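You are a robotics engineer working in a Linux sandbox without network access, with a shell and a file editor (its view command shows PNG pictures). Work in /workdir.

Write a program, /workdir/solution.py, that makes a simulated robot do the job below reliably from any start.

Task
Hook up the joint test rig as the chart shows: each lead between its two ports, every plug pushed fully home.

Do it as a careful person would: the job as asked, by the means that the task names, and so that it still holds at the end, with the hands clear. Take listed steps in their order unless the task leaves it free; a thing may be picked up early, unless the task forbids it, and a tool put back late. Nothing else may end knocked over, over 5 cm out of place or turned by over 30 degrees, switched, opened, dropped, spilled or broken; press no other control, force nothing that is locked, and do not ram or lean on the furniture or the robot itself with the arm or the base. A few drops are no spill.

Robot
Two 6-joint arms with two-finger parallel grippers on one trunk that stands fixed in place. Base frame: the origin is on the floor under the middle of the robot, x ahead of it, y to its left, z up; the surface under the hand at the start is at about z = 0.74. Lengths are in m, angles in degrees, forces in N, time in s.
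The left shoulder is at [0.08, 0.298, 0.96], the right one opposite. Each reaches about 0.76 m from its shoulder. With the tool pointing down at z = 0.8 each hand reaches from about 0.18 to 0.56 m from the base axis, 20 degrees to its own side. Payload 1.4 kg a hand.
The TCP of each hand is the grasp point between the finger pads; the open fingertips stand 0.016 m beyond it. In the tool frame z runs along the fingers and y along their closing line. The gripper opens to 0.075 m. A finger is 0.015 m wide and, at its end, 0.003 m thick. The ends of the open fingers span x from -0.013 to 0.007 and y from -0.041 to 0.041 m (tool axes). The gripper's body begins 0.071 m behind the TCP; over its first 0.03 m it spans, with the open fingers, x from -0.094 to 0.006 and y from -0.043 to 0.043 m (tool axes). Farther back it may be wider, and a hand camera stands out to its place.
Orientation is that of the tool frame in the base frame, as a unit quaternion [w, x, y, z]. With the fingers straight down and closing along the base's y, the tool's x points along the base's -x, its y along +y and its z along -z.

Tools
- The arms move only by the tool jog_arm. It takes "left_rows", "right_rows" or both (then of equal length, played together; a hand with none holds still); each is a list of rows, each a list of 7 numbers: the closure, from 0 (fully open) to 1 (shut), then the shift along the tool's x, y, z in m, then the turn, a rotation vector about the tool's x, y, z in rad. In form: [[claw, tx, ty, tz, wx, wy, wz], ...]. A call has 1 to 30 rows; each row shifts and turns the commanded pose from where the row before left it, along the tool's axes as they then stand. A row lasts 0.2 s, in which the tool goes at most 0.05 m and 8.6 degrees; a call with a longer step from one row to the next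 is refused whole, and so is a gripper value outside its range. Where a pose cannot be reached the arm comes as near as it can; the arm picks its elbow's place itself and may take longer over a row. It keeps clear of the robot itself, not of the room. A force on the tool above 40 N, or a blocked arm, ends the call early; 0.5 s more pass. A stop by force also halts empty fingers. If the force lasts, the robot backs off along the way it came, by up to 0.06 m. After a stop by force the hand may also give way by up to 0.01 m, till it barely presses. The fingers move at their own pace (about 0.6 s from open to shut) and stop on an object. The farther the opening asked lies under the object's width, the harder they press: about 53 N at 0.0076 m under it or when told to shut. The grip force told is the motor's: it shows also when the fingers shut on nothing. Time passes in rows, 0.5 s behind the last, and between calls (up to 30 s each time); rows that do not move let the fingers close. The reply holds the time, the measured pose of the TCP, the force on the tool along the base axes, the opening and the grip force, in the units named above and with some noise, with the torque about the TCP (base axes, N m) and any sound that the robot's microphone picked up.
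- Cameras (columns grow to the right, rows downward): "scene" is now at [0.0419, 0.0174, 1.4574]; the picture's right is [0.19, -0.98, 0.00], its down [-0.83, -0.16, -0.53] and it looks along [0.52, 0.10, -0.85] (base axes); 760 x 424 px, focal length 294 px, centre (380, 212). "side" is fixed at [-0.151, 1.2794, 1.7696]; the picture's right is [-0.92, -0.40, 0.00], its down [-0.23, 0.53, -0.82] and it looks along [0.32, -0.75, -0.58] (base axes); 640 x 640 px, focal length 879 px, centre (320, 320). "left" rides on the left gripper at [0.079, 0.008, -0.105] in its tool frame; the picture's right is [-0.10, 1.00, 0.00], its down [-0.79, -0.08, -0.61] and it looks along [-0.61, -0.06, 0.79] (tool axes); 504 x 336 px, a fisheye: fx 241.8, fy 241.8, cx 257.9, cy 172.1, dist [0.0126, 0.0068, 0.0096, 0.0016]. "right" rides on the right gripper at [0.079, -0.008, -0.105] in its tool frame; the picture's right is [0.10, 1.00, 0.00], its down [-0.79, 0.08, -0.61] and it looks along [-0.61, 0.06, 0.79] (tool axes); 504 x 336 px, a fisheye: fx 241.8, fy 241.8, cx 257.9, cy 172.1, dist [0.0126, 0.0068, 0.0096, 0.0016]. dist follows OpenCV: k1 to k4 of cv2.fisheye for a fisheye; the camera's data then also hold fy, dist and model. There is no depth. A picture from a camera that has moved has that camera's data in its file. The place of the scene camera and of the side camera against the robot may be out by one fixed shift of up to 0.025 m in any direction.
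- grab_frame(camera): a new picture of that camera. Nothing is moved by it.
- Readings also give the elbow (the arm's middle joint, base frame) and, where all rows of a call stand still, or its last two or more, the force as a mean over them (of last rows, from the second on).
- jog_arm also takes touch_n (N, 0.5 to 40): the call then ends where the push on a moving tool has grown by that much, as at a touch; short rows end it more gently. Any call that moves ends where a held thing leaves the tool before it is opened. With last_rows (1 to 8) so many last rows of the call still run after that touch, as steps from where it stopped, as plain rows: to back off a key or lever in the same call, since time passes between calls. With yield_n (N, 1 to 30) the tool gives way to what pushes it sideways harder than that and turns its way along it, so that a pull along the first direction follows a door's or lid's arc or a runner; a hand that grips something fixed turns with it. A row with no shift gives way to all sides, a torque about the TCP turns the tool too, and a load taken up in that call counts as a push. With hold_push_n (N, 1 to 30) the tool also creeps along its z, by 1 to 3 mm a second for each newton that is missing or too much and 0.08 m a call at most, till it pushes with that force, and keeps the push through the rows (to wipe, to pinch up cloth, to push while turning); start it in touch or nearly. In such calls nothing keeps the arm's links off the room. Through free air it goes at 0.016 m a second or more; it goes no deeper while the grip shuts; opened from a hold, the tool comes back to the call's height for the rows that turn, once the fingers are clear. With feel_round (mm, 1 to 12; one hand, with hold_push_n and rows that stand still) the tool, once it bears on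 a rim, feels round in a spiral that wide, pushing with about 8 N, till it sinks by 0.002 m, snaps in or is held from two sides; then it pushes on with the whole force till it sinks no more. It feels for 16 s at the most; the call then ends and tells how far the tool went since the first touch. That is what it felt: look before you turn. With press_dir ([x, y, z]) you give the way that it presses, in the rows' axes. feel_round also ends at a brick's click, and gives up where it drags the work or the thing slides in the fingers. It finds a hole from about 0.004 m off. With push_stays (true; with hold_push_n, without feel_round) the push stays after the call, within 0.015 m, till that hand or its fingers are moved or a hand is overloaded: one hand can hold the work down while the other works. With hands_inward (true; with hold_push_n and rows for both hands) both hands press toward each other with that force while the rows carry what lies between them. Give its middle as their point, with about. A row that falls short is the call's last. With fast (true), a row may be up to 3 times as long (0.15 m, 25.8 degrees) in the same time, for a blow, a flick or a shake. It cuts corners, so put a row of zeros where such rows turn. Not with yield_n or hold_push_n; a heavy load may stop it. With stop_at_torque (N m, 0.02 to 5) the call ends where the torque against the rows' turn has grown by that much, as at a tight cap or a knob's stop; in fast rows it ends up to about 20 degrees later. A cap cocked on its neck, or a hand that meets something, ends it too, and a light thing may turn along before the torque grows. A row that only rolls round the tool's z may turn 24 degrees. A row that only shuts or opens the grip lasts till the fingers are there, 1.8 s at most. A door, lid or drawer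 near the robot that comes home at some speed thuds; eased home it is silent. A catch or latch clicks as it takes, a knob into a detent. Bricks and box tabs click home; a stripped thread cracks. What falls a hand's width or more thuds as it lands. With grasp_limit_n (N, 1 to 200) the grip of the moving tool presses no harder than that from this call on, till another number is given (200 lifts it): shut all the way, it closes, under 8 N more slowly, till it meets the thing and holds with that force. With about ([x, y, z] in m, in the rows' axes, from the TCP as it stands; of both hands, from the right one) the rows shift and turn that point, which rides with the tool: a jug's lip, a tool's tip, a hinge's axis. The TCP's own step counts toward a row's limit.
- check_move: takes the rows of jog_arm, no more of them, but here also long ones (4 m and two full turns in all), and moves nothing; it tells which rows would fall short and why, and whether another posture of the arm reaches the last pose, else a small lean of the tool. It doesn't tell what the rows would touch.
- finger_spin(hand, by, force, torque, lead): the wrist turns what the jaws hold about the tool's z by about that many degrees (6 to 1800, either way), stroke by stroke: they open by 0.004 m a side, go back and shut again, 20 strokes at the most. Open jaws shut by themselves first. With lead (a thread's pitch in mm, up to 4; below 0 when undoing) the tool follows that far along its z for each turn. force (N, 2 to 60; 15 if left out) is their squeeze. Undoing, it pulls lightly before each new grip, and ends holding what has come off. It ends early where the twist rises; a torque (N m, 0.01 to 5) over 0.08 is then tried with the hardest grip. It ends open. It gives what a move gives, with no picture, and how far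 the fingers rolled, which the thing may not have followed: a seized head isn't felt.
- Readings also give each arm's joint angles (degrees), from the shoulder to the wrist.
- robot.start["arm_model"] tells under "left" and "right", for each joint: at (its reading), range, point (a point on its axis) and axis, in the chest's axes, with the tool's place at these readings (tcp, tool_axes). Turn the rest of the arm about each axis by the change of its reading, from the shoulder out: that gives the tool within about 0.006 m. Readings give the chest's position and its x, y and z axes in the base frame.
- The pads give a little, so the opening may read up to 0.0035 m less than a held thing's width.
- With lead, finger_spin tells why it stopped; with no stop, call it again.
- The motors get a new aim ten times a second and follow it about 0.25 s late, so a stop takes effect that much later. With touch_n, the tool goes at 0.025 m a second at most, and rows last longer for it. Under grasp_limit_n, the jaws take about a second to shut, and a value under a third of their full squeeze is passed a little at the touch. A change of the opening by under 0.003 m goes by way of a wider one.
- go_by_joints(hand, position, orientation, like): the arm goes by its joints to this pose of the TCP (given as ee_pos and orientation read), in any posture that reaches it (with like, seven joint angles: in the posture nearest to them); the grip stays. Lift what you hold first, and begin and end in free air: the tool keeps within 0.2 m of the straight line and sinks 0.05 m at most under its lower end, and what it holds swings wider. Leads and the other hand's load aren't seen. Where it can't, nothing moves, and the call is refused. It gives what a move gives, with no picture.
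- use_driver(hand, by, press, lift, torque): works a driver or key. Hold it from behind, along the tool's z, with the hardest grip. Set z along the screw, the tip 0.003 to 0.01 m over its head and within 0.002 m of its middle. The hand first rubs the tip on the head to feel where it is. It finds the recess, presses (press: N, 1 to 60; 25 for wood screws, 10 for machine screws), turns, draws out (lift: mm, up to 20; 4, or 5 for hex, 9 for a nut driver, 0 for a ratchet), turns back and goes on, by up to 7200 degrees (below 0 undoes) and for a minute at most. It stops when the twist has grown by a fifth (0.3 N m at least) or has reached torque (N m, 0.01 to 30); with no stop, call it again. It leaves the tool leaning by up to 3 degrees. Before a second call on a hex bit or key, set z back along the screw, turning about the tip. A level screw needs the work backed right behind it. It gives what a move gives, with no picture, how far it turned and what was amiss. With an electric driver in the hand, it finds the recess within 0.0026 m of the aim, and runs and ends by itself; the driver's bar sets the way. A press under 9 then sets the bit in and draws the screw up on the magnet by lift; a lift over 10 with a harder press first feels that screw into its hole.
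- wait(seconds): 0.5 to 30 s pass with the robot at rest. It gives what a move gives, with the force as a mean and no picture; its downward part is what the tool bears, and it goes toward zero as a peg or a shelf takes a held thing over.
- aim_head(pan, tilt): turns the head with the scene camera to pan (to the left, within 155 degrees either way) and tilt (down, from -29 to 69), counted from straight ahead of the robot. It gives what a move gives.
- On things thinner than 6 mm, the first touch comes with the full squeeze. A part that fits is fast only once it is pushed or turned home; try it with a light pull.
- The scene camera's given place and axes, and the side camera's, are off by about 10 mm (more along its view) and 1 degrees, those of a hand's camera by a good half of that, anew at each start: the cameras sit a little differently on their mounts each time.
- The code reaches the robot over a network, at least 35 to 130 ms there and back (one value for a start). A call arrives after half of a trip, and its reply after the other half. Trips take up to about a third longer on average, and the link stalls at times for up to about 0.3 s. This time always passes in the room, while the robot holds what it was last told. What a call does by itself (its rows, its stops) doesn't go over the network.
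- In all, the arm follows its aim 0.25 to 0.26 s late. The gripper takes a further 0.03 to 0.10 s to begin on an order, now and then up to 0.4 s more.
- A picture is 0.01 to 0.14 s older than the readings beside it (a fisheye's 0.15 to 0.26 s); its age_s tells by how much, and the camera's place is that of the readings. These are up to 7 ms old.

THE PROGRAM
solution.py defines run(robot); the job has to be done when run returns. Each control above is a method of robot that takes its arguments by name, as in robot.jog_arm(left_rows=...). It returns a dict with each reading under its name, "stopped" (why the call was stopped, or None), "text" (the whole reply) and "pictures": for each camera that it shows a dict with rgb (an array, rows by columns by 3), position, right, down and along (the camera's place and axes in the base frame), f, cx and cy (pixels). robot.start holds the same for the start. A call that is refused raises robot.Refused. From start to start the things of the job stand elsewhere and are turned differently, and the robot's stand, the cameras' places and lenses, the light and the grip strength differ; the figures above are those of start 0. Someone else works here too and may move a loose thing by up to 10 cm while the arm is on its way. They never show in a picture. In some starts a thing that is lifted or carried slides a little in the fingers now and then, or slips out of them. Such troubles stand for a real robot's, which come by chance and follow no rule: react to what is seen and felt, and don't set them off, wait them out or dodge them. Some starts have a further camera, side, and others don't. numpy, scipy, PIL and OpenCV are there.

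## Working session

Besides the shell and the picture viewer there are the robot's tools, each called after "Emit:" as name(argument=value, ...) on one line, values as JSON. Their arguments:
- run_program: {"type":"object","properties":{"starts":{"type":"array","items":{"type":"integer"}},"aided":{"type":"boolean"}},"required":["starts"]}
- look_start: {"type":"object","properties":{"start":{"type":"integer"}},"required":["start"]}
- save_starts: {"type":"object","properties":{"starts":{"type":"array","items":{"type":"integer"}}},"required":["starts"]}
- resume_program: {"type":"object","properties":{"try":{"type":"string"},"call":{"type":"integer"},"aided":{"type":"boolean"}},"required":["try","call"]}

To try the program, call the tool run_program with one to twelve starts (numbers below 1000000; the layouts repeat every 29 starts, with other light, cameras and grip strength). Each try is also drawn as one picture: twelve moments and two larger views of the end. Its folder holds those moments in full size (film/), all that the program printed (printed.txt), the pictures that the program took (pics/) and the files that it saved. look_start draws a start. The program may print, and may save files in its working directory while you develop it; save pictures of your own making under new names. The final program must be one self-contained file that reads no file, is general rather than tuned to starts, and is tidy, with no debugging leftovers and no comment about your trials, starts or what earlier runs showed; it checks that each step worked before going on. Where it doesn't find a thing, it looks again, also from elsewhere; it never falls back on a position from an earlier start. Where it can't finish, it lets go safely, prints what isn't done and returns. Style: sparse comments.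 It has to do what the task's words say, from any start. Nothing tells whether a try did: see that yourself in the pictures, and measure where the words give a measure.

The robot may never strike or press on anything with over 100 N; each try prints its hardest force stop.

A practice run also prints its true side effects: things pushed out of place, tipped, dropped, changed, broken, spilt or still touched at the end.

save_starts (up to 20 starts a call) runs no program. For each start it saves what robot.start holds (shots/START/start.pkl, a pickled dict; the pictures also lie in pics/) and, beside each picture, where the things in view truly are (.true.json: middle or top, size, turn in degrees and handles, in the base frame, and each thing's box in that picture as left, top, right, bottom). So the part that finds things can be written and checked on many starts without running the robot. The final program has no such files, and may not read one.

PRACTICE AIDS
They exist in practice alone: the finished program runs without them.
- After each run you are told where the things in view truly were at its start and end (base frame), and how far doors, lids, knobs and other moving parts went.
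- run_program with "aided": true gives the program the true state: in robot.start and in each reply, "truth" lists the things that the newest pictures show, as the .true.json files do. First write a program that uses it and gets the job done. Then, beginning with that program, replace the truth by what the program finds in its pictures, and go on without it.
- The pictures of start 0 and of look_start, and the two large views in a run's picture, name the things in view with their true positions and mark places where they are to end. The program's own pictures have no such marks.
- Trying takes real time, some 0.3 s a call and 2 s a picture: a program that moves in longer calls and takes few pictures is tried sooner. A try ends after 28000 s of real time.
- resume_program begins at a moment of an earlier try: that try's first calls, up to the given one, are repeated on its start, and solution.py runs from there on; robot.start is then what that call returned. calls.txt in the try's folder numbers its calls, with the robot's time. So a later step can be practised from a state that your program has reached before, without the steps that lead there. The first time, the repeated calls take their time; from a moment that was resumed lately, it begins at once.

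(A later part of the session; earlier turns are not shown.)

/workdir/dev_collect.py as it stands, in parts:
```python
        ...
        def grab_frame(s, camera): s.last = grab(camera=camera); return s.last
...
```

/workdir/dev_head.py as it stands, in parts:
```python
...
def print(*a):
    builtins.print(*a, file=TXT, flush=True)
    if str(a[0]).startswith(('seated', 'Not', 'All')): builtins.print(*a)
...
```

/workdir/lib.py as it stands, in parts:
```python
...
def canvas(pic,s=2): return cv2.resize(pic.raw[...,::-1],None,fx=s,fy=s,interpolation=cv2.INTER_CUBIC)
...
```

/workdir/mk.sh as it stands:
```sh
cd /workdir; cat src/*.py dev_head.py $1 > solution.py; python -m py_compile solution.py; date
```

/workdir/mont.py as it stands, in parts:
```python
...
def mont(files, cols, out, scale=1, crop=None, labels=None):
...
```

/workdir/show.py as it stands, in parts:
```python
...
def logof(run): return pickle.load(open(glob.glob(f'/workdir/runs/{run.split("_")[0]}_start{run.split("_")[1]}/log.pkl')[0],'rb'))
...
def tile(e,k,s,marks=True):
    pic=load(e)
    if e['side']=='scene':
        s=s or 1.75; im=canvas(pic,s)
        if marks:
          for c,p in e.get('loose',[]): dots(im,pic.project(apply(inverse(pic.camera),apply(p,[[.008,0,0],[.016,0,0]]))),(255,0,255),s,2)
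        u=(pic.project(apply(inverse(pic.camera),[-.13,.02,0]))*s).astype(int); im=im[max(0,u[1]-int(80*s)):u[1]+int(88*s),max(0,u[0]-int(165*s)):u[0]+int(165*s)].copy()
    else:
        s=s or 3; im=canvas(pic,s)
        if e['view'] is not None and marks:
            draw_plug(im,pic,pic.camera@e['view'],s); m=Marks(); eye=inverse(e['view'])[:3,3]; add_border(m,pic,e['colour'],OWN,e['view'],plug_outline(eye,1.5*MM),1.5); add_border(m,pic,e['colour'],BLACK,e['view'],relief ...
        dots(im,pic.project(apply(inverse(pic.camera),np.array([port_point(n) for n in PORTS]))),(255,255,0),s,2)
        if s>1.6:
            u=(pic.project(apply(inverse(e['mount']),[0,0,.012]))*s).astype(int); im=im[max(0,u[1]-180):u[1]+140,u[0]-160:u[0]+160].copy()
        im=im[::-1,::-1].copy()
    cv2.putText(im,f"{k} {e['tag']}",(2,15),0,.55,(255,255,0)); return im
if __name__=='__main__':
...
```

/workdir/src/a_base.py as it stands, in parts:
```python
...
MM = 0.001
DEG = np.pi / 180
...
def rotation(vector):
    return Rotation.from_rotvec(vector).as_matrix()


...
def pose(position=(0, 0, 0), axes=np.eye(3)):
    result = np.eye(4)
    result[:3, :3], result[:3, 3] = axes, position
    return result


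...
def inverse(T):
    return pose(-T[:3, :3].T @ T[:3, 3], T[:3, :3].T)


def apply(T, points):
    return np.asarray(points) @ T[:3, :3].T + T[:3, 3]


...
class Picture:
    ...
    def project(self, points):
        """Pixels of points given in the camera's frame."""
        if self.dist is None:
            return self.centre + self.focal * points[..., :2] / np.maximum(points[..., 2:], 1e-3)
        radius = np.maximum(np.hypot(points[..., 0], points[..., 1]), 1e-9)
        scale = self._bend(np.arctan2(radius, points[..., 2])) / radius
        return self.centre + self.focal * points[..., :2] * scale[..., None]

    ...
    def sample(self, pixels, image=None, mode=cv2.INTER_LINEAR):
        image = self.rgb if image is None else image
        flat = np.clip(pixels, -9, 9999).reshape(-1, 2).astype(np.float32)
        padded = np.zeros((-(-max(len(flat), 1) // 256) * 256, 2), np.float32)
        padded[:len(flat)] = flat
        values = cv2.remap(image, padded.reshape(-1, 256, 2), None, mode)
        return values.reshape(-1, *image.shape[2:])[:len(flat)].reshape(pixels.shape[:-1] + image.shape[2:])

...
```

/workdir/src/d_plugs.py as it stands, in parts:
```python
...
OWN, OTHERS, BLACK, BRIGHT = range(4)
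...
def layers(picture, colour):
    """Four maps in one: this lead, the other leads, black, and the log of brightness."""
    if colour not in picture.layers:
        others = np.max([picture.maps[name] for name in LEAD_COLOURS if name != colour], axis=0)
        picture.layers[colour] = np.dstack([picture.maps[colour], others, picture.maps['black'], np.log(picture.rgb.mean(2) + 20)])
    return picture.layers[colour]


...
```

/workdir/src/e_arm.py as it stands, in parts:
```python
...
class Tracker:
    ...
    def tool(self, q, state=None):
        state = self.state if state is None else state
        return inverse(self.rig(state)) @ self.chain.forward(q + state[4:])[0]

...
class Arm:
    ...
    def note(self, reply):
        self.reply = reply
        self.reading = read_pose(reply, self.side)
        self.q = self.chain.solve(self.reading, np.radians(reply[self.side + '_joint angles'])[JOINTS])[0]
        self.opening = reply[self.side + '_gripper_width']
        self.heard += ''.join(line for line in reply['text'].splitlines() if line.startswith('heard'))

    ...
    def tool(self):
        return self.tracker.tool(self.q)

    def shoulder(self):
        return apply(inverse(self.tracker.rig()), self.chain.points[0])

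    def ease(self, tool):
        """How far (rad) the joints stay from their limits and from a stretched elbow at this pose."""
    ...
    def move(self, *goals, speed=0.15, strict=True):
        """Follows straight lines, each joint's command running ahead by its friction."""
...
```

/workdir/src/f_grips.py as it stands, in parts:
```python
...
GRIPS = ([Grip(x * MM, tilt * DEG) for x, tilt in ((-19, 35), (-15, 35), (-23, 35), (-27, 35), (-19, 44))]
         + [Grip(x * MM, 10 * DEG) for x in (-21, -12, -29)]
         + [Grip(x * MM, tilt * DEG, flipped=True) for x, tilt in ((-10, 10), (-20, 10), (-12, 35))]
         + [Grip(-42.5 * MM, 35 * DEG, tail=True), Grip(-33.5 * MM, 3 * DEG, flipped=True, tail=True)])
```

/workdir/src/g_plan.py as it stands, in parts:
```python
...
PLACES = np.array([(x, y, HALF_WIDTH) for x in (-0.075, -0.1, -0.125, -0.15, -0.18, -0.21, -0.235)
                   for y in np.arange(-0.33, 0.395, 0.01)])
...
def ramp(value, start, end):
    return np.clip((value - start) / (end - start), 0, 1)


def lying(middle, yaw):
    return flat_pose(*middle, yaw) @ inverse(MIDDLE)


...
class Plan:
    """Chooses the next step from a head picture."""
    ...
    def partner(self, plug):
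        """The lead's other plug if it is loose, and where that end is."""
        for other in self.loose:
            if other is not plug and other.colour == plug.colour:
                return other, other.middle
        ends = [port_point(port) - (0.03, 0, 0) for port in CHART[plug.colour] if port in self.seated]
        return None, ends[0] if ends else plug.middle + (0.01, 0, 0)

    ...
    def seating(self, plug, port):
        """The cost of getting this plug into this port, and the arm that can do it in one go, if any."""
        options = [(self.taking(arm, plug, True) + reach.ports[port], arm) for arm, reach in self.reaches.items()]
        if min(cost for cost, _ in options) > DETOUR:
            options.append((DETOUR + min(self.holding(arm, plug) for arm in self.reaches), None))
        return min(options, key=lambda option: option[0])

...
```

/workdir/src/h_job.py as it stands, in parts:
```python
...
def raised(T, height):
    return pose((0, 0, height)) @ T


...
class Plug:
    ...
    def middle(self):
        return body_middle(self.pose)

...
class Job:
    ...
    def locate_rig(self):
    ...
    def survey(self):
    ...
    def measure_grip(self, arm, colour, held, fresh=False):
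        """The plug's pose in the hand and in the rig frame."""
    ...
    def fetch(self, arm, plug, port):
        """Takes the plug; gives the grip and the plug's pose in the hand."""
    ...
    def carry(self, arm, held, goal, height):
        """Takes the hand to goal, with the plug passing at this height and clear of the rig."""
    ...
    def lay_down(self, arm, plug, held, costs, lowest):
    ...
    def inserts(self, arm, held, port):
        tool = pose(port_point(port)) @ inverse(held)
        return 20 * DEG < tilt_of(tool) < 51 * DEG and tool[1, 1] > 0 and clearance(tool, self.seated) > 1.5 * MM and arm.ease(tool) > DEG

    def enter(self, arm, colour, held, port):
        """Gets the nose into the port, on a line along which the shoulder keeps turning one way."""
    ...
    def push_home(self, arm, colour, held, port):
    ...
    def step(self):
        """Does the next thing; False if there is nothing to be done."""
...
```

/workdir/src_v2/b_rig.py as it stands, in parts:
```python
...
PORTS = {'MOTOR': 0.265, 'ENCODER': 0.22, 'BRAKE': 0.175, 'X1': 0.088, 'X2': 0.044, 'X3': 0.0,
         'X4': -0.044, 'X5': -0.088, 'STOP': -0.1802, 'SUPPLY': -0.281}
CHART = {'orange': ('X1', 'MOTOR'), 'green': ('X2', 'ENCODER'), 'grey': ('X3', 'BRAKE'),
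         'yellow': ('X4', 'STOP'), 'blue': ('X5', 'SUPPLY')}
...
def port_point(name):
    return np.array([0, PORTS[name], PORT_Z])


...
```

```bash
cd /workdir && cat > dev7.py <<'EOF'
DETOUR = 2.0
def link_cost(lead, crossed, colour, middles): return 0 * middles[:, 0]
_hz = hazard
def hazard(lead, crossed, colour, axes): return 0.3 * _hz(lead, False, colour, axes)
def peek(self, tag):
    scene = Picture(self.robot.grab_frame(camera='scene')['pictures']['scene']); scene.camera = self.head
    note(tag, scene)
def draw_out(self, arm, plug, held, port):
    last = next(p for p in CHART[plug.colour] if p != port)
    plan = self.plan; partner, _ = plan.partner(plug)
    costs = 4 * np.abs(PLACES[:, 1] - PORTS[last]) + 8 * np.abs(PLACES[:, 0] + 0.1)
    ground = layers(plan.scene, plug.colour)[..., OTHERS]
    patch = np.array(list(itertools.product(range(-30, 25, 4), range(-16, 17, 4), [-5]))) * MM
    costs += 10 * plan.scene.sample(plan.scene.project(apply(inverse(plan.scene.camera), PLACES[:, None] + patch)), ground).mean(1)
    for p in self.seated: costs += 3 * ramp(np.abs(PLACES[:, 1] - PORTS[p]), 0.035, 0.015)
    def at(x, y, z, pitch): return pose((x, y, z), rotation([0, -pitch * DEG, 0])) @ inverse(held)
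    for i in np.argsort(costs):
        xb, yb, _ = PLACES[i]
        if arm.ease(at(xb + 0.07, yb, 0.43, 50)) > 5 * DEG: break
    print('  landing', PLACES[i])
    first = arm.tool(); here = first @ held
    y = here[1, 3]
    while arm.ease(at(-0.12, y, 0.45, 50)) < 8 * DEG: y += 0.01 * np.sign(arm.shoulder()[1] - y)
    arm.move(raised(first, 0.02), pose((min(0, -0.07 - here[0, 3]), 0, 0.08)) @ first, at(-0.12, (y + here[1, 3]) / 2, 0.25, 30), speed=0.08)
    peek(self, 'lift')
    arm.move(at(-0.12, y, 0.36, 45), speed=0.08)
    peek(self, 'lift')
    arm.move(at(-0.12, y, 0.46, 50), speed=0.06)
    peek(self, 'lift')
    arm.move(at(xb + 0.07, yb, 0.46, 50), at(xb + 0.07, yb, 0.43, 50), speed=0.06)
    self.robot.wait(seconds=2)
    peek(self, 'lift')
    arm.move(at(xb + 0.06, yb, 0.405, 50), at(xb - 0.0, yb, 0.36, 50), at(-0.19, yb, 0.27, 40), speed=0.05)
    peek(self, 'lift')
    ya = PORTS[port]
    arm.move(at(-0.19, 0.6 * yb + 0.4 * ya, 0.2, 25), at(-0.13, ya, 0.12, 10), at(-0.06, ya, 0.06, 0), pose(port_point(port) - (40 * MM, 0, 0)) @ inverse(held), speed=0.07)
    peek(self, 'lift')
    partner.pose = lying(PLACES[i], 0)
def handle(self, arm, plug, port, costs):
    grip, held = self.fetch(arm, plug, port)
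    if port is not None and grip.inserts and self.inserts(arm, held, port):
        try:
            held, _ = self.measure_grip(arm, plug.colour, held, fresh=True)
            if self.plan.partner(plug)[0]: draw_out(self, arm, plug, held, port)
            else:
                height = np.interp(abs(plug.pose[1, 3] - PORTS[port]), (0.03, 0.12), (0.06, 0.1))
                self.carry(arm, held, pose(port_point(port) - (40 * MM, 0, 0)) @ inverse(held), height)
            held, _ = self.measure_grip(arm, plug.colour, held)
            held = self.enter(arm, plug.colour, held, port)
            self.push_home(arm, plug.colour, held, port)
        except Trouble as trouble:
            print('  giving up:', trouble)
            if port not in self.seated and arm.opening < 2 * MM: raise
    if port in self.seated: self.plugs.remove(plug)
    else: self.lay_down(arm, plug, held, costs, (18 if grip.tail else 40) * MM)
Job.handle = handle
_pi = Plan.__init__
def pi(self, *a): CUR['job'].plan = self; _pi(self, *a)
Plan.__init__ = pi
def start_cost(self, plug, port):
    return self.seating(plug, port)[0] + 2 * abs(plug.middle[1] - PORTS[port]), False
Plan.start_cost = start_cost
for g in GRIPS:
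    if not g.tail: g.widths[1] = 19.8 * MM
def work(self):
    self.locate_rig()
    for _ in range(13):
        if len(self.seated) == len(PORTS) or not self.step(): break
    self.survey()
    print('seated', len(self.seated), 'missing', set(PORTS) - self.seated)
Job.work = work
EOF
sh mk.sh dev7.py; cat > dig.sh <<'EOF'
for s in $2; do echo; echo -n "== $s"; grep -E '^(left|right|TROUBLE|  giving|  lay|  landing|  grip|    heard|Trace)' runs/$1_start$s/log.txt | cut -c1-62 | sed 's/ 8.[34] 0.0 0.0//; s/\.[0-9] / /g; s/\.[0-9]\]/]/; s/  grip 0 1.*//;s/  */ /g' | awk '/^(left|right)/{printf "\n"} length($0){printf "%s |", $0}' | cut -c1-200; done
EOF
```

```text
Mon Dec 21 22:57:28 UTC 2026
```

Emit:
run_program(starts=[0,1,4,5,6,16], aided=true)

```text
start 0: the program ran to its end; ended at 571 s after 313 calls; force stops 0; side effects: none; picture: runs/019_start0/film.png
truly, at the start (base frame, m): orange lead middle [0.264, 0.119, 0.743]; orange plug middle [0.383, 0.179, 0.748], turned -81.0 degrees; orange plug middle [0.396, 0.1, 0.748], turned -81.0 degrees; green lead middle [0.306, -0.05, 0.745]; green plug middle [0.425, 0.021, 0.748], turned -74.0 degrees; green plug middle [0.431, -0.057, 0.749], turned -75.0 degrees; grey lead middle [0.263, 0.332, 0.743]; grey plug middle [0.378, 0.398, 0.748], turned -78.0 degrees; grey plug middle [0.395, 0.32, 0.748], turned -78.0 degrees; yellow lead middle [0.363, -0.112, 0.744]; yellow plug middle [0.492, -0.144, 0.748], turned -122.0 degrees; yellow plug middle [0.451, -0.212, 0.748], turned -121.0 degrees; blue lead middle [0.37, 0.21, 0.746]; blue plug middle [0.499, 0.181, 0.748], turned -122.0 degrees; blue plug middle [0.457, 0.113, 0.748], turned -122.0 degrees; manifold middle [0.308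, -0.348, 0.746], turned -80.0 degrees
truly, at the end (base frame, m): orange lead middle [0.433, 0.258, 0.753]; orange plug middle [0.534, 0.197, 0.775], turned -91.0 degrees; orange plug middle [0.447, 0.338, 0.75], turned 64.0 degrees; green lead middle [0.306, -0.05, 0.745]; green plug middle [0.425, 0.021, 0.748], turned -74.0 degrees; green plug middle [0.431, -0.057, 0.749], turned -75.0 degrees; grey lead middle [0.291, 0.309, 0.744]; grey plug middle [0.379, 0.399, 0.748], turned -71.0 degrees; grey plug middle [0.436, 0.313, 0.748], turned -74.0 degrees; yellow lead middle [0.363, -0.112, 0.744]; yellow plug middle [0.492, -0.144, 0.748], turned -122.0 degrees; yellow plug middle [0.451, -0.212, 0.748], turned -121.0 degrees; blue lead middle [0.342, 0.159, 0.745]; blue plug middle [0.468, 0.224, 0.748], turned -77.0 degrees; blue plug middle [0.462, 0.133, 0.749], turned -82.0 degrees; coupling middle [0.308, -0.468, 0.749], turned -70.0 degrees
seated 1 missing {'BRAKE', 'X2', 'X5', 'X4', 'X3', 'STOP', 'SUPPLY', 'MOTOR', 'ENCODER'}

start 1: the program ran to its end; ended at 649 s after 396 calls; force stops 0; side effects: none; picture: runs/019_start1/film.png
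truly, at the start (base frame, m): orange lead middle [0.295, 0.226, 0.745]; orange plug middle [0.423, 0.266, 0.748], turned -90.0 degrees; orange plug middle [0.422, 0.184, 0.749], turned -91.0 degrees; green lead middle [0.266, 0.011, 0.743]; green plug middle [0.362, 0.102, 0.748], turned -64.0 degrees; green plug middle [0.397, 0.03, 0.748], turned -64.0 degrees; grey lead middle [0.247, 0.369, 0.743]; grey plug middle [0.379, 0.384, 0.748], turned -101.0 degrees; grey plug middle [0.364, 0.306, 0.748], turned -101.0 degrees; yellow lead middle [0.31, -0.202, 0.744]; yellow plug middle [0.404, -0.108, 0.748], turned -63.0 degrees; yellow plug middle [0.441, -0.18, 0.748], turned -63.0 degrees; blue lead middle [0.369, 0.186, 0.744]; blue plug middle [0.5, 0.164, 0.748], turned -118.0 degrees; blue plug middle [0.463, 0.093, 0.748], turned -117.0 degrees; manifold middle [0.308, -0.348, 0.746], turned -80.0 degrees
truly, at the end (base frame, m): orange lead middle [0.426, 0.299, 0.767]; orange plug middle [0.534, 0.197, 0.775], turned -91.0 degrees; orange plug middle [0.534, 0.374, 0.775], turned 84.0 degrees; green lead middle [0.421, 0.211, 0.844]; green plug middle [0.533, 0.153, 0.774], turned -90.0 degrees; green plug middle [0.427, 0.247, 0.762], turned 87.0 degrees; grey lead middle [0.413, 0.195, 0.76]; grey plug middle [0.534, 0.284, 0.775], turned -90.0 degrees; grey plug middle [0.533, 0.109, 0.775], turned -90.0 degrees; yellow lead middle [0.397, -0.034, 0.762]; yellow plug middle [0.369, -0.11, 0.749], turned 31.0 degrees; yellow plug middle [0.533, -0.071, 0.775], turned -90.0 degrees; blue lead middle [0.42, -0.087, 0.767]; blue plug middle [0.533, -0.171, 0.775], turned 168.0 degrees; blue plug middle [0.533, 0.021, 0.775], turned -89.0 degrees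; coupling middle [0.308, -0.468, 0.749], turned -70.0 degrees
seated 8 missing {'ENCODER', 'X4'}

start 4: the program ran to its end; ended at 802 s after 473 calls; force stops 1, the hardest at 40 N; side effects: none; picture: runs/019_start4/film.png
truly, at the start (base frame, m): orange lead middle [0.355, 0.091, 0.744]; orange plug middle [0.483, 0.118, 0.748], turned -98.0 degrees; orange plug middle [0.48, 0.038, 0.748], turned -98.0 degrees; green lead middle [0.29, -0.117, 0.744]; green plug middle [0.407, -0.052, 0.748], turned -78.0 degrees; green plug middle [0.42, -0.131, 0.748], turned -80.0 degrees; grey lead middle [0.329, 0.252, 0.746]; grey plug middle [0.44, 0.296, 0.75], turned 121.0 degrees; grey plug middle [0.437, 0.194, 0.749], turned 55.0 degrees; yellow lead middle [0.277, -0.215, 0.745]; yellow plug middle [0.409, -0.191, 0.749], turned -96.0 degrees; yellow plug middle [0.396, -0.268, 0.748], turned -97.0 degrees; blue lead middle [0.379, -0.168, 0.745]; blue plug middle [0.467, -0.064, 0.748], turned -68.0 degrees; blue plug middle [0.497, -0.138, 0.748], turned -68.0 degrees; manifold middle [0.308, -0.498, 0.746], turned -80.0 degrees
truly, at the end (base frame, m): orange lead middle [0.4, 0.023, 0.751]; orange plug middle [0.534, 0.047, 0.775], turned -90.0 degrees; orange plug middle [0.376, 0.142, 0.749], turned -17.0 degrees; green lead middle [0.432, 0.094, 0.758]; green plug middle [0.531, 0.004, 0.775], turned -95.0 degrees; green plug middle [0.533, 0.178, 0.775], turned -87.0 degrees; grey lead middle [0.253, 0.223, 0.744]; grey plug middle [0.368, 0.28, 0.752], turned 131.0 degrees; grey plug middle [0.364, 0.241, 0.748], turned 83.0 degrees; yellow lead middle [0.41, -0.155, 0.756]; yellow plug middle [0.533, -0.085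, 0.774], turned -90.0 degrees; yellow plug middle [0.533, -0.221, 0.775], turned -90.0 degrees; blue lead middle [0.418, -0.226, 0.758]; blue plug middle [0.533, -0.129, 0.775], turned -89.0 degrees; blue plug middle [0.533, -0.321, 0.774], turned -90.0 degrees; teal t-shirt middle [0.244, 0.553, 0.773]
seated 7 missing {'BRAKE', 'X3', 'MOTOR'}

start 5: the program ran to its end; ended at 1985 s after 1295 calls; force stops 0; side effects: none; picture: runs/019_start5/film.png
truly, at the start (base frame, m): orange lead middle [0.309, 0.165, 0.745]; orange plug middle [0.44, 0.166, 0.748], turned -107.0 degrees; orange plug middle [0.421, 0.094, 0.748], turned -106.0 degrees; green lead middle [0.271, -0.07, 0.744]; green plug middle [0.405, -0.106, 0.748], turned -121.0 degrees; green plug middle [0.352, -0.166, 0.748], turned -118.0 degrees; grey lead middle [0.256, 0.208, 0.744]; grey plug middle [0.34, 0.312, 0.748], turned -55.0 degrees; grey plug middle [0.372, 0.256, 0.749], turned -49.0 degrees; yellow lead middle [0.307, -0.245, 0.744]; yellow plug middle [0.436, -0.214, 0.748], turned -94.0 degrees; yellow plug middle [0.431, -0.293, 0.748], turned -94.0 degrees; blue lead middle [0.279, -0.031, 0.747]; blue plug middle [0.391, 0.04, 0.748], turned -75.0 degrees; blue plug middle [0.407, -0.027, 0.749], turned -70.0 degrees; manifold middle [0.258, -0.448, 0.746], turned -80.0 degrees
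truly, at the end (base frame, m): orange lead middle [0.309, 0.167, 0.745]; orange plug middle [0.441, 0.169, 0.748], turned -107.0 degrees; orange plug middle [0.424, 0.105, 0.748], turned -101.0 degrees; green lead middle [0.331, 0.055, 0.771]; green plug middle [0.483, 0.053, 0.775], turned -93.0 degrees; green plug middle [0.356, 0.17, 0.748], turned -22.0 degrees; grey lead middle [0.256, 0.208, 0.744]; grey plug middle [0.34, 0.312, 0.748], turned -55.0 degrees; grey plug middle [0.372, 0.257, 0.749], turned -50.0 degrees; yellow lead middle [0.307, -0.245, 0.744]; yellow plug middle [0.436, -0.213, 0.748], turned -95.0 degrees; yellow plug middle [0.431, -0.293, 0.748], turned -93.0 degrees; blue lead middle [0.256, -0.296, 0.745]; blue plug middle [0.367, -0.236, 0.748], turned -78.0 degrees; blue plug middle [0.381, -0.268, 0.748], turned -62.0 degrees; manifold middle [0.258, -0.448, 0.746], turned -80.0 degrees
seated 1 missing {'X4', 'STOP', 'ENCODER', 'X3', 'SUPPLY', 'BRAKE', 'X1', 'X5', 'MOTOR'}

start 6: the program ran to its end; ended at 958 s after 581 calls; force stops 0; side effects: none; picture: runs/019_start6/film.png
truly, at the start (base frame, m): orange lead middle [0.27, 0.127, 0.745]; orange plug middle [0.379, 0.179, 0.748], turned -85.0 degrees; orange plug middle [0.411, 0.111, 0.748], turned -87.0 degrees; green lead middle [0.362, -0.035, 0.744]; green plug middle [0.49, 0.002, 0.748], turned -92.0 degrees; green plug middle [0.488, -0.078, 0.748], turned -92.0 degrees; grey lead middle [0.301, 0.218, 0.745]; grey plug middle [0.424, 0.286, 0.748], turned -73.0 degrees; grey plug middle [0.425, 0.2, 0.748], turned -80.0 degrees; yellow lead middle [0.346, -0.337, 0.744]; yellow plug middle [0.448, -0.252, 0.748], turned -68.0 degrees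; yellow plug middle [0.478, -0.326, 0.748], turned -68.0 degrees; blue lead middle [0.355, 0.106, 0.744]; blue plug middle [0.494, 0.104, 0.748], turned -103.0 degrees; blue plug middle [0.461, 0.049, 0.748], turned -98.0 degrees; manifold middle [0.308, -0.448, 0.746], turned -80.0 degrees
truly, at the end (base frame, m): orange lead middle [0.413, 0.178, 0.762]; orange plug middle [0.534, 0.274, 0.775], turned -91.0 degrees; orange plug middle [0.534, 0.097, 0.775], turned -91.0 degrees; green lead middle [0.392, 0.116, 0.778]; green plug middle [0.533, 0.053, 0.775], turned -92.0 degrees; green plug middle [0.472, 0.136, 0.75], turned 108.0 degrees; grey lead middle [0.302, 0.219, 0.744]; grey plug middle [0.424, 0.286, 0.748], turned -74.0 degrees; grey plug middle [0.427, 0.203, 0.748], turned -78.0 degrees; yellow lead middle [0.418, -0.092, 0.772]; yellow plug middle [0.533, -0.171, 0.775], turned -91.0 degrees; yellow plug middle [0.533, -0.035, 0.775], turned 52.0 degrees; blue lead middle [0.422, -0.182, 0.77]; blue plug middle [0.533, -0.271, 0.774], turned 142.0 degrees; blue plug middle [0.533, -0.079, 0.775], turned -89.0 degrees; manifold middle [0.308, -0.448, 0.746], turned -80.0 degrees
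seated 7 missing {'BRAKE', 'ENCODER', 'X3'}

start 16: the program ran to its end; ended at 900 s after 547 calls; force stops 0; side effects: none; picture: runs/019_start16/film.png
truly, at the start (base frame, m): orange lead middle [0.321, 0.241, 0.745]; orange plug middle [0.449, 0.195, 0.749], turned -124.0 degrees; orange plug middle [0.407, 0.149, 0.748], turned -119.0 degrees; green lead middle [0.292, -0.05, 0.744]; green plug middle [0.389, 0.04, 0.749], turned -64.0 degrees; green plug middle [0.423, -0.032, 0.748], turned -64.0 degrees; grey lead middle [0.345, 0.277, 0.745]; grey plug middle [0.458, 0.342, 0.748], turned -77.0 degrees; grey plug middle [0.474, 0.28, 0.748], turned -73.0 degrees; yellow lead middle [0.379, -0.279, 0.744]; yellow plug middle [0.496, -0.217, 0.748], turned -80.0 degrees; yellow plug middle [0.51, -0.296, 0.748], turned -80.0 degrees; blue lead middle [0.371, 0.045, 0.744]; blue plug middle [0.492, 0.054, 0.748], turned -91.0 degrees; blue plug middle [0.491, -0.026, 0.748], turned -92.0 degrees; manifold middle [0.308, -0.398, 0.746], turned -80.0 degrees
truly, at the end (base frame, m): orange lead middle [0.413, 0.236, 0.756]; orange plug middle [0.534, 0.324, 0.775], turned -90.0 degrees; orange plug middle [0.534, 0.147, 0.775], turned -90.0 degrees; green lead middle [0.434, 0.192, 0.763]; green plug middle [0.533, 0.103, 0.775], turned -92.0 degrees; green plug middle [0.533, 0.279, 0.775], turned -91.0 degrees; grey lead middle [0.356, 0.261, 0.745]; grey plug middle [0.455, 0.368, 0.748], turned -60.0 degrees; grey plug middle [0.494, 0.236, 0.748], turned -78.0 degrees; yellow lead middle [0.425, -0.046, 0.76]; yellow plug middle [0.533, -0.121, 0.775], turned -91.0 degrees; yellow plug middle [0.533, 0.015, 0.775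], turned -89.0 degrees; blue lead middle [0.376, -0.053, 0.769]; blue plug middle [0.421, -0.171, 0.75], turned 35.0 degrees; blue plug middle [0.533, -0.029, 0.775], turned -90.0 degrees; manifold middle [0.308, -0.398, 0.746], turned -80.0 degrees
seated 7 missing {'X3', 'BRAKE', 'SUPPLY'}
```

```bash
cd /workdir; sh dig.sh 019 "1 4 6 16" | cut -c1-150; cat > sh2.py <<'EOF'
from show import *
# python sh2.py run first count scale : all head pictures
L=logof(sys.argv[1]); idx=[k for k,e in enumerate(L) if e['side']=='scene'][int(sys.argv[2]):][:int(sys.argv[3])]; s=float(sys.argv[4]); ims=[]
for k in idx:
    e=L[k]; d=dict(e['data']); d['rgb']=cv2.imdecode(d['rgb'],1); pic=Picture(d); im=canvas(pic,s)
    u=(pic.project(apply(inverse(e['camera']),[-.13,.02,0]))*s).astype(int); im=im[max(0,u[1]-int(95*s)):u[1]+int(88*s),max(0,u[0]-int(165*s)):u[0]+int(165*s)].copy()
    cv2.putText(im,f"{k} {e['tag']}",(2,15),0,.55,(255,255,0)); ims.append(im)
mont(ims,max(1,1750//ims[0].shape[1]),'v/a.png')
EOF
python sh2.py 019_6 0 35 1.05
```

```text
== 1
left blue X5 [-71 -21 -30] | landing [-0 -0.19 0.01] |
right blue SUPPLY [-101 -178 -38] |
left orange X1 [-110 158 0] | landing [-0 0.26 0.01] |
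left orange MOTOR [-151 261 45] |
left grey BRAKE [-153 277 -7] | landing [-0 0. 0.01] |
left grey X3 [-159 -60 -71] |
left green X2 [-172 -1 26] | landing [-0.07 0.23 0.01] |
left green None [-115 135 -128] |TROUBLE the plug is not where it was |
left green None [-115 135 -128] |TROUBLE the plug is not where it was |
left green None [-115 135 -128] |TROUBLE the plug is not where it was |
right yellow STOP [-94 -284 26] | landing [-0 -0.04 0.01] |

== 4
left grey None [-97 228 -37] | lay down at [-164 280 0] |
left green X2 [-126 -10 11] | landing [-0 0.22 0.01] |
right green None [-122 157 86] | lay down at [-134 130 0] |
left green ENCODER [-137 149 71] | grip 0 2.12 [0. 0. 0.] |
right yellow STOP [-137 -232 -11] | landing [-0 -0.07 0.01] |
right blue X5 [-73 -32 45] | landing [-0 -0.28 0.01] |
right yellow X4 [-128 -61 49] | grip 3 3.99 [0.35 0.93 0. ] |
right blue None [-145 -132 -124] | grip 8 2 [0. 0. 0.] | lay down at [-92 -153 -60] |
right blue SUPPLY [-92 -153 -60] |
left orange X1 [-48 170 -4] | landing [-0 0.26 0.01] |
left orange None [-145 177 101] | grip 9 3.69 [0.01 0.22 0.92] | lay down at [-180 225 90] |
left orange None [-158 192 112] | grip 10 7.62 [0.75 0.92 0.08] |TROUBLE stopped in row 2 (left hand): the force on the tool pa |
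right orange None [-144 196 101] | grip 1 2.75 [0.08 0.56 0. ] | lay down at [-164 180 0] |

== 6
right yellow STOP [-85 -260 22] | landing [-0 -0.04 0.01] |
right yellow X4 [-103 -101 26] |
right green None [-47 -81 0] | lay down at [-164 -60 0] |
right blue X5 [-72 36 -8] | landing [-0 -0.28 0.01] |
right blue SUPPLY [-174 -262 -83] |
left orange X1 [-128 76 8] | landing [-0 0.25 0.01] |
left orange MOTOR [-167 164 -48] | grip 3 1.89 [0.01 0.04 0.59] |
left green X2 [-72 -19 23] | landing [-0 0.16 0.01] |
left green ENCODER [-88 94 34] | grip 3 2.07 [0.02 0.93 0. ] | giving up: the plug does not enter | lay down at [-84 130 0] |
left green ENCODER [-77 138 41] | giving up: the plug sits askew in the fingers | lay down at [-109 130 0] |
left green ENCODER [-105 158 64] | giving up: the plug sits askew in the fingers | lay down at [-59 130 0] |
left green ENCODER [-59 130 0] | giving up: stopped in row 12 (left hand): the arm was blocke | lay down at [-109 140 0] |
left green ENCODER [-104 163 64] | giving up: the plug sits askew in the fingers | lay down at [-59 130 0] |

== 16
left orange X1 [-128 85 -30] | landing [-0 0.25 0.01] |
left grey None [-60 253 15] | lay down at [-84 160 0] |
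left orange MOTOR [-111 218 7] |TROUBLE the plug is not where it was |
left orange MOTOR [-122 201 30] | giving up: the plug does not enter | lay down at [-84 150 0] |
left orange MOTOR [-68 153 -8] |
right yellow STOP [-38 -274 11] | landing [-0 -0.04 0.01] |
right yellow X4 [-84 -102 71] |
left green X2 [-146 -15 30] | landing [-0 0.22 0.01] |
left green None [-85 114 75] | grip 6 1.97 [0. 0. 0.] | lay down at [-84 230 0] |
left green ENCODER [-86 237 53] | giving up: the plug sits askew in the fingers | lay down at [-134 190 0] |
left green ENCODER [-133 200 56] | giving up: the plug sits askew in the fingers | lay down at [-59 230 0] |
left green ENCODER [-61 231 30] |
right blue X5 [-41 -87 -4] | landing [-0 -0.28 0.01] |
```

View /workdir/v/a.png

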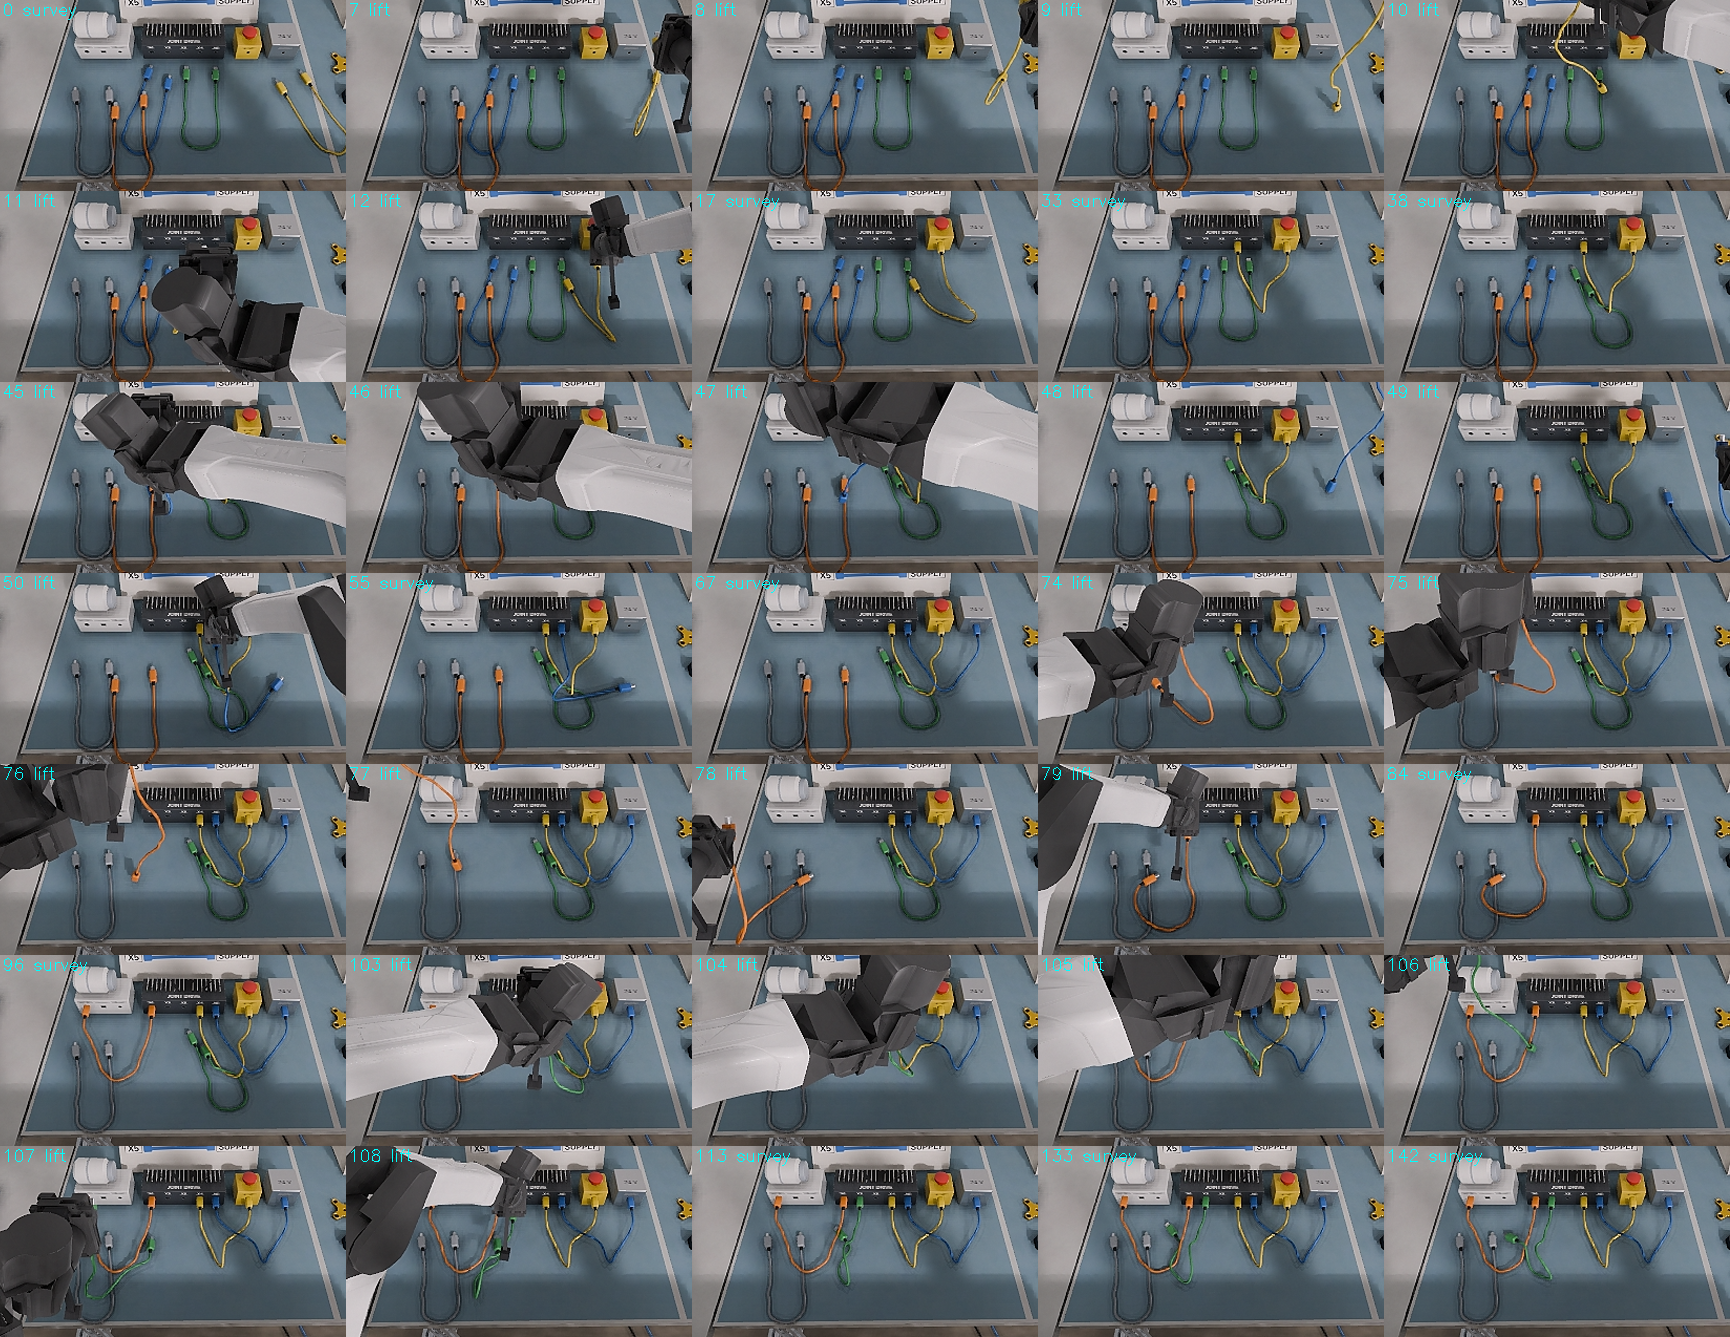

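```bash
cd /workdir && python sh2.py 019_4 0 35 1.05; cp v/a.png v/b.png; python sh2.py 019_16 0 35 1.05; sh dig.sh 019 "0 5" | cut -c1-150 | uniq | head -30
```

```text
== 0
left grey None [-137 213 11] | lay down at [-84 170 0] |
left blue None [-36 66 -34] | lay down at [-59 120 0] |
left orange X1 [-152 70 7] | landing [-0 0.26 0.01] |
left orange None [-176 214 109] | grip 8 2 [0. 0. 0.] | lay down at [-100 224 -90] |
left orange None [-120 225 154] | lay down at [-59 260 0] |
left orange None [-95 252 139] | grip 10 2.51 [0. 0.02 0. ] | lay down at [-125 224 -90] |TROUBLE stopped in row 11 (left hand): the held thing left t
left orange None [-109 222 150] | grip 10 2 [0. 0.33 0. ] | lay down at [-75 244 -90] |
left orange None [-100 241 142] | grip 10 2.68 [0. 0 0. ] | lay down at [-75 244 -90] |
left orange None [-104 239 146] | grip 10 2.58 [0. 0.14 0. ] | lay down at [-75 244 -90] |
left orange None [-103 239 154] | grip 10 2.55 [0. 0.08 0. ] | lay down at [-75 244 -90] |
left orange None [-102 239 154] | grip 10 2.58 [0. 0.14 0. ] | lay down at [-75 244 -90] |
left orange None [-103 238 154] | grip 8 2.58 [0. 0.14 0. ] | lay down at [-75 244 -90] |
left orange None [-100 236 142] | grip 10 2.67 [0. 0.28 0. ] | lay down at [-75 244 -90] |

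== 5
left green X2 [-81 -121 -34] | landing [-0 0.21 0.01] |
right blue X5 [-77 -33 19] | landing [-0 -0.27 0.01] | giving up: the plug does not enter | lay down at [-84 -70 0] |TROUBLE out of reach | heard: thu
left green ENCODER [-98 159 41] | giving up: the plug does not enter | lay down at [-134 160 0] |
left green ENCODER [-127 169 56] | giving up: the plug does not enter | lay down at [-164 150 0] |
left green ENCODER [-154 188 64] | giving up: the plug does not enter | lay down at [-134 140 0] |
left green ENCODER [-137 160 64] | giving up: the plug does not enter | lay down at [-164 150 0] |
left green ENCODER [-152 193 60] | giving up: the plug does not enter | lay down at [-134 150 0] |
left green ENCODER [-135 168 56] | giving up: the plug does not enter | lay down at [-164 150 0] |
left green ENCODER [-155 195 60] | giving up: the plug does not enter | lay down at [-134 150 0] |
left green ENCODER [-131 170 53] | giving up: the plug does not enter | lay down at [-164 150 0] |
left green ENCODER [-155 195 60] | giving up: the plug does not enter | lay down at [-134 150 0] |
left green ENCODER [-135 169 56] | giving up: the plug does not enter | lay down at [-164 150 0] |
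left green ENCODER [-153 195 60] | giving up: the plug does not enter | lay down at [-134 150 0] |
```

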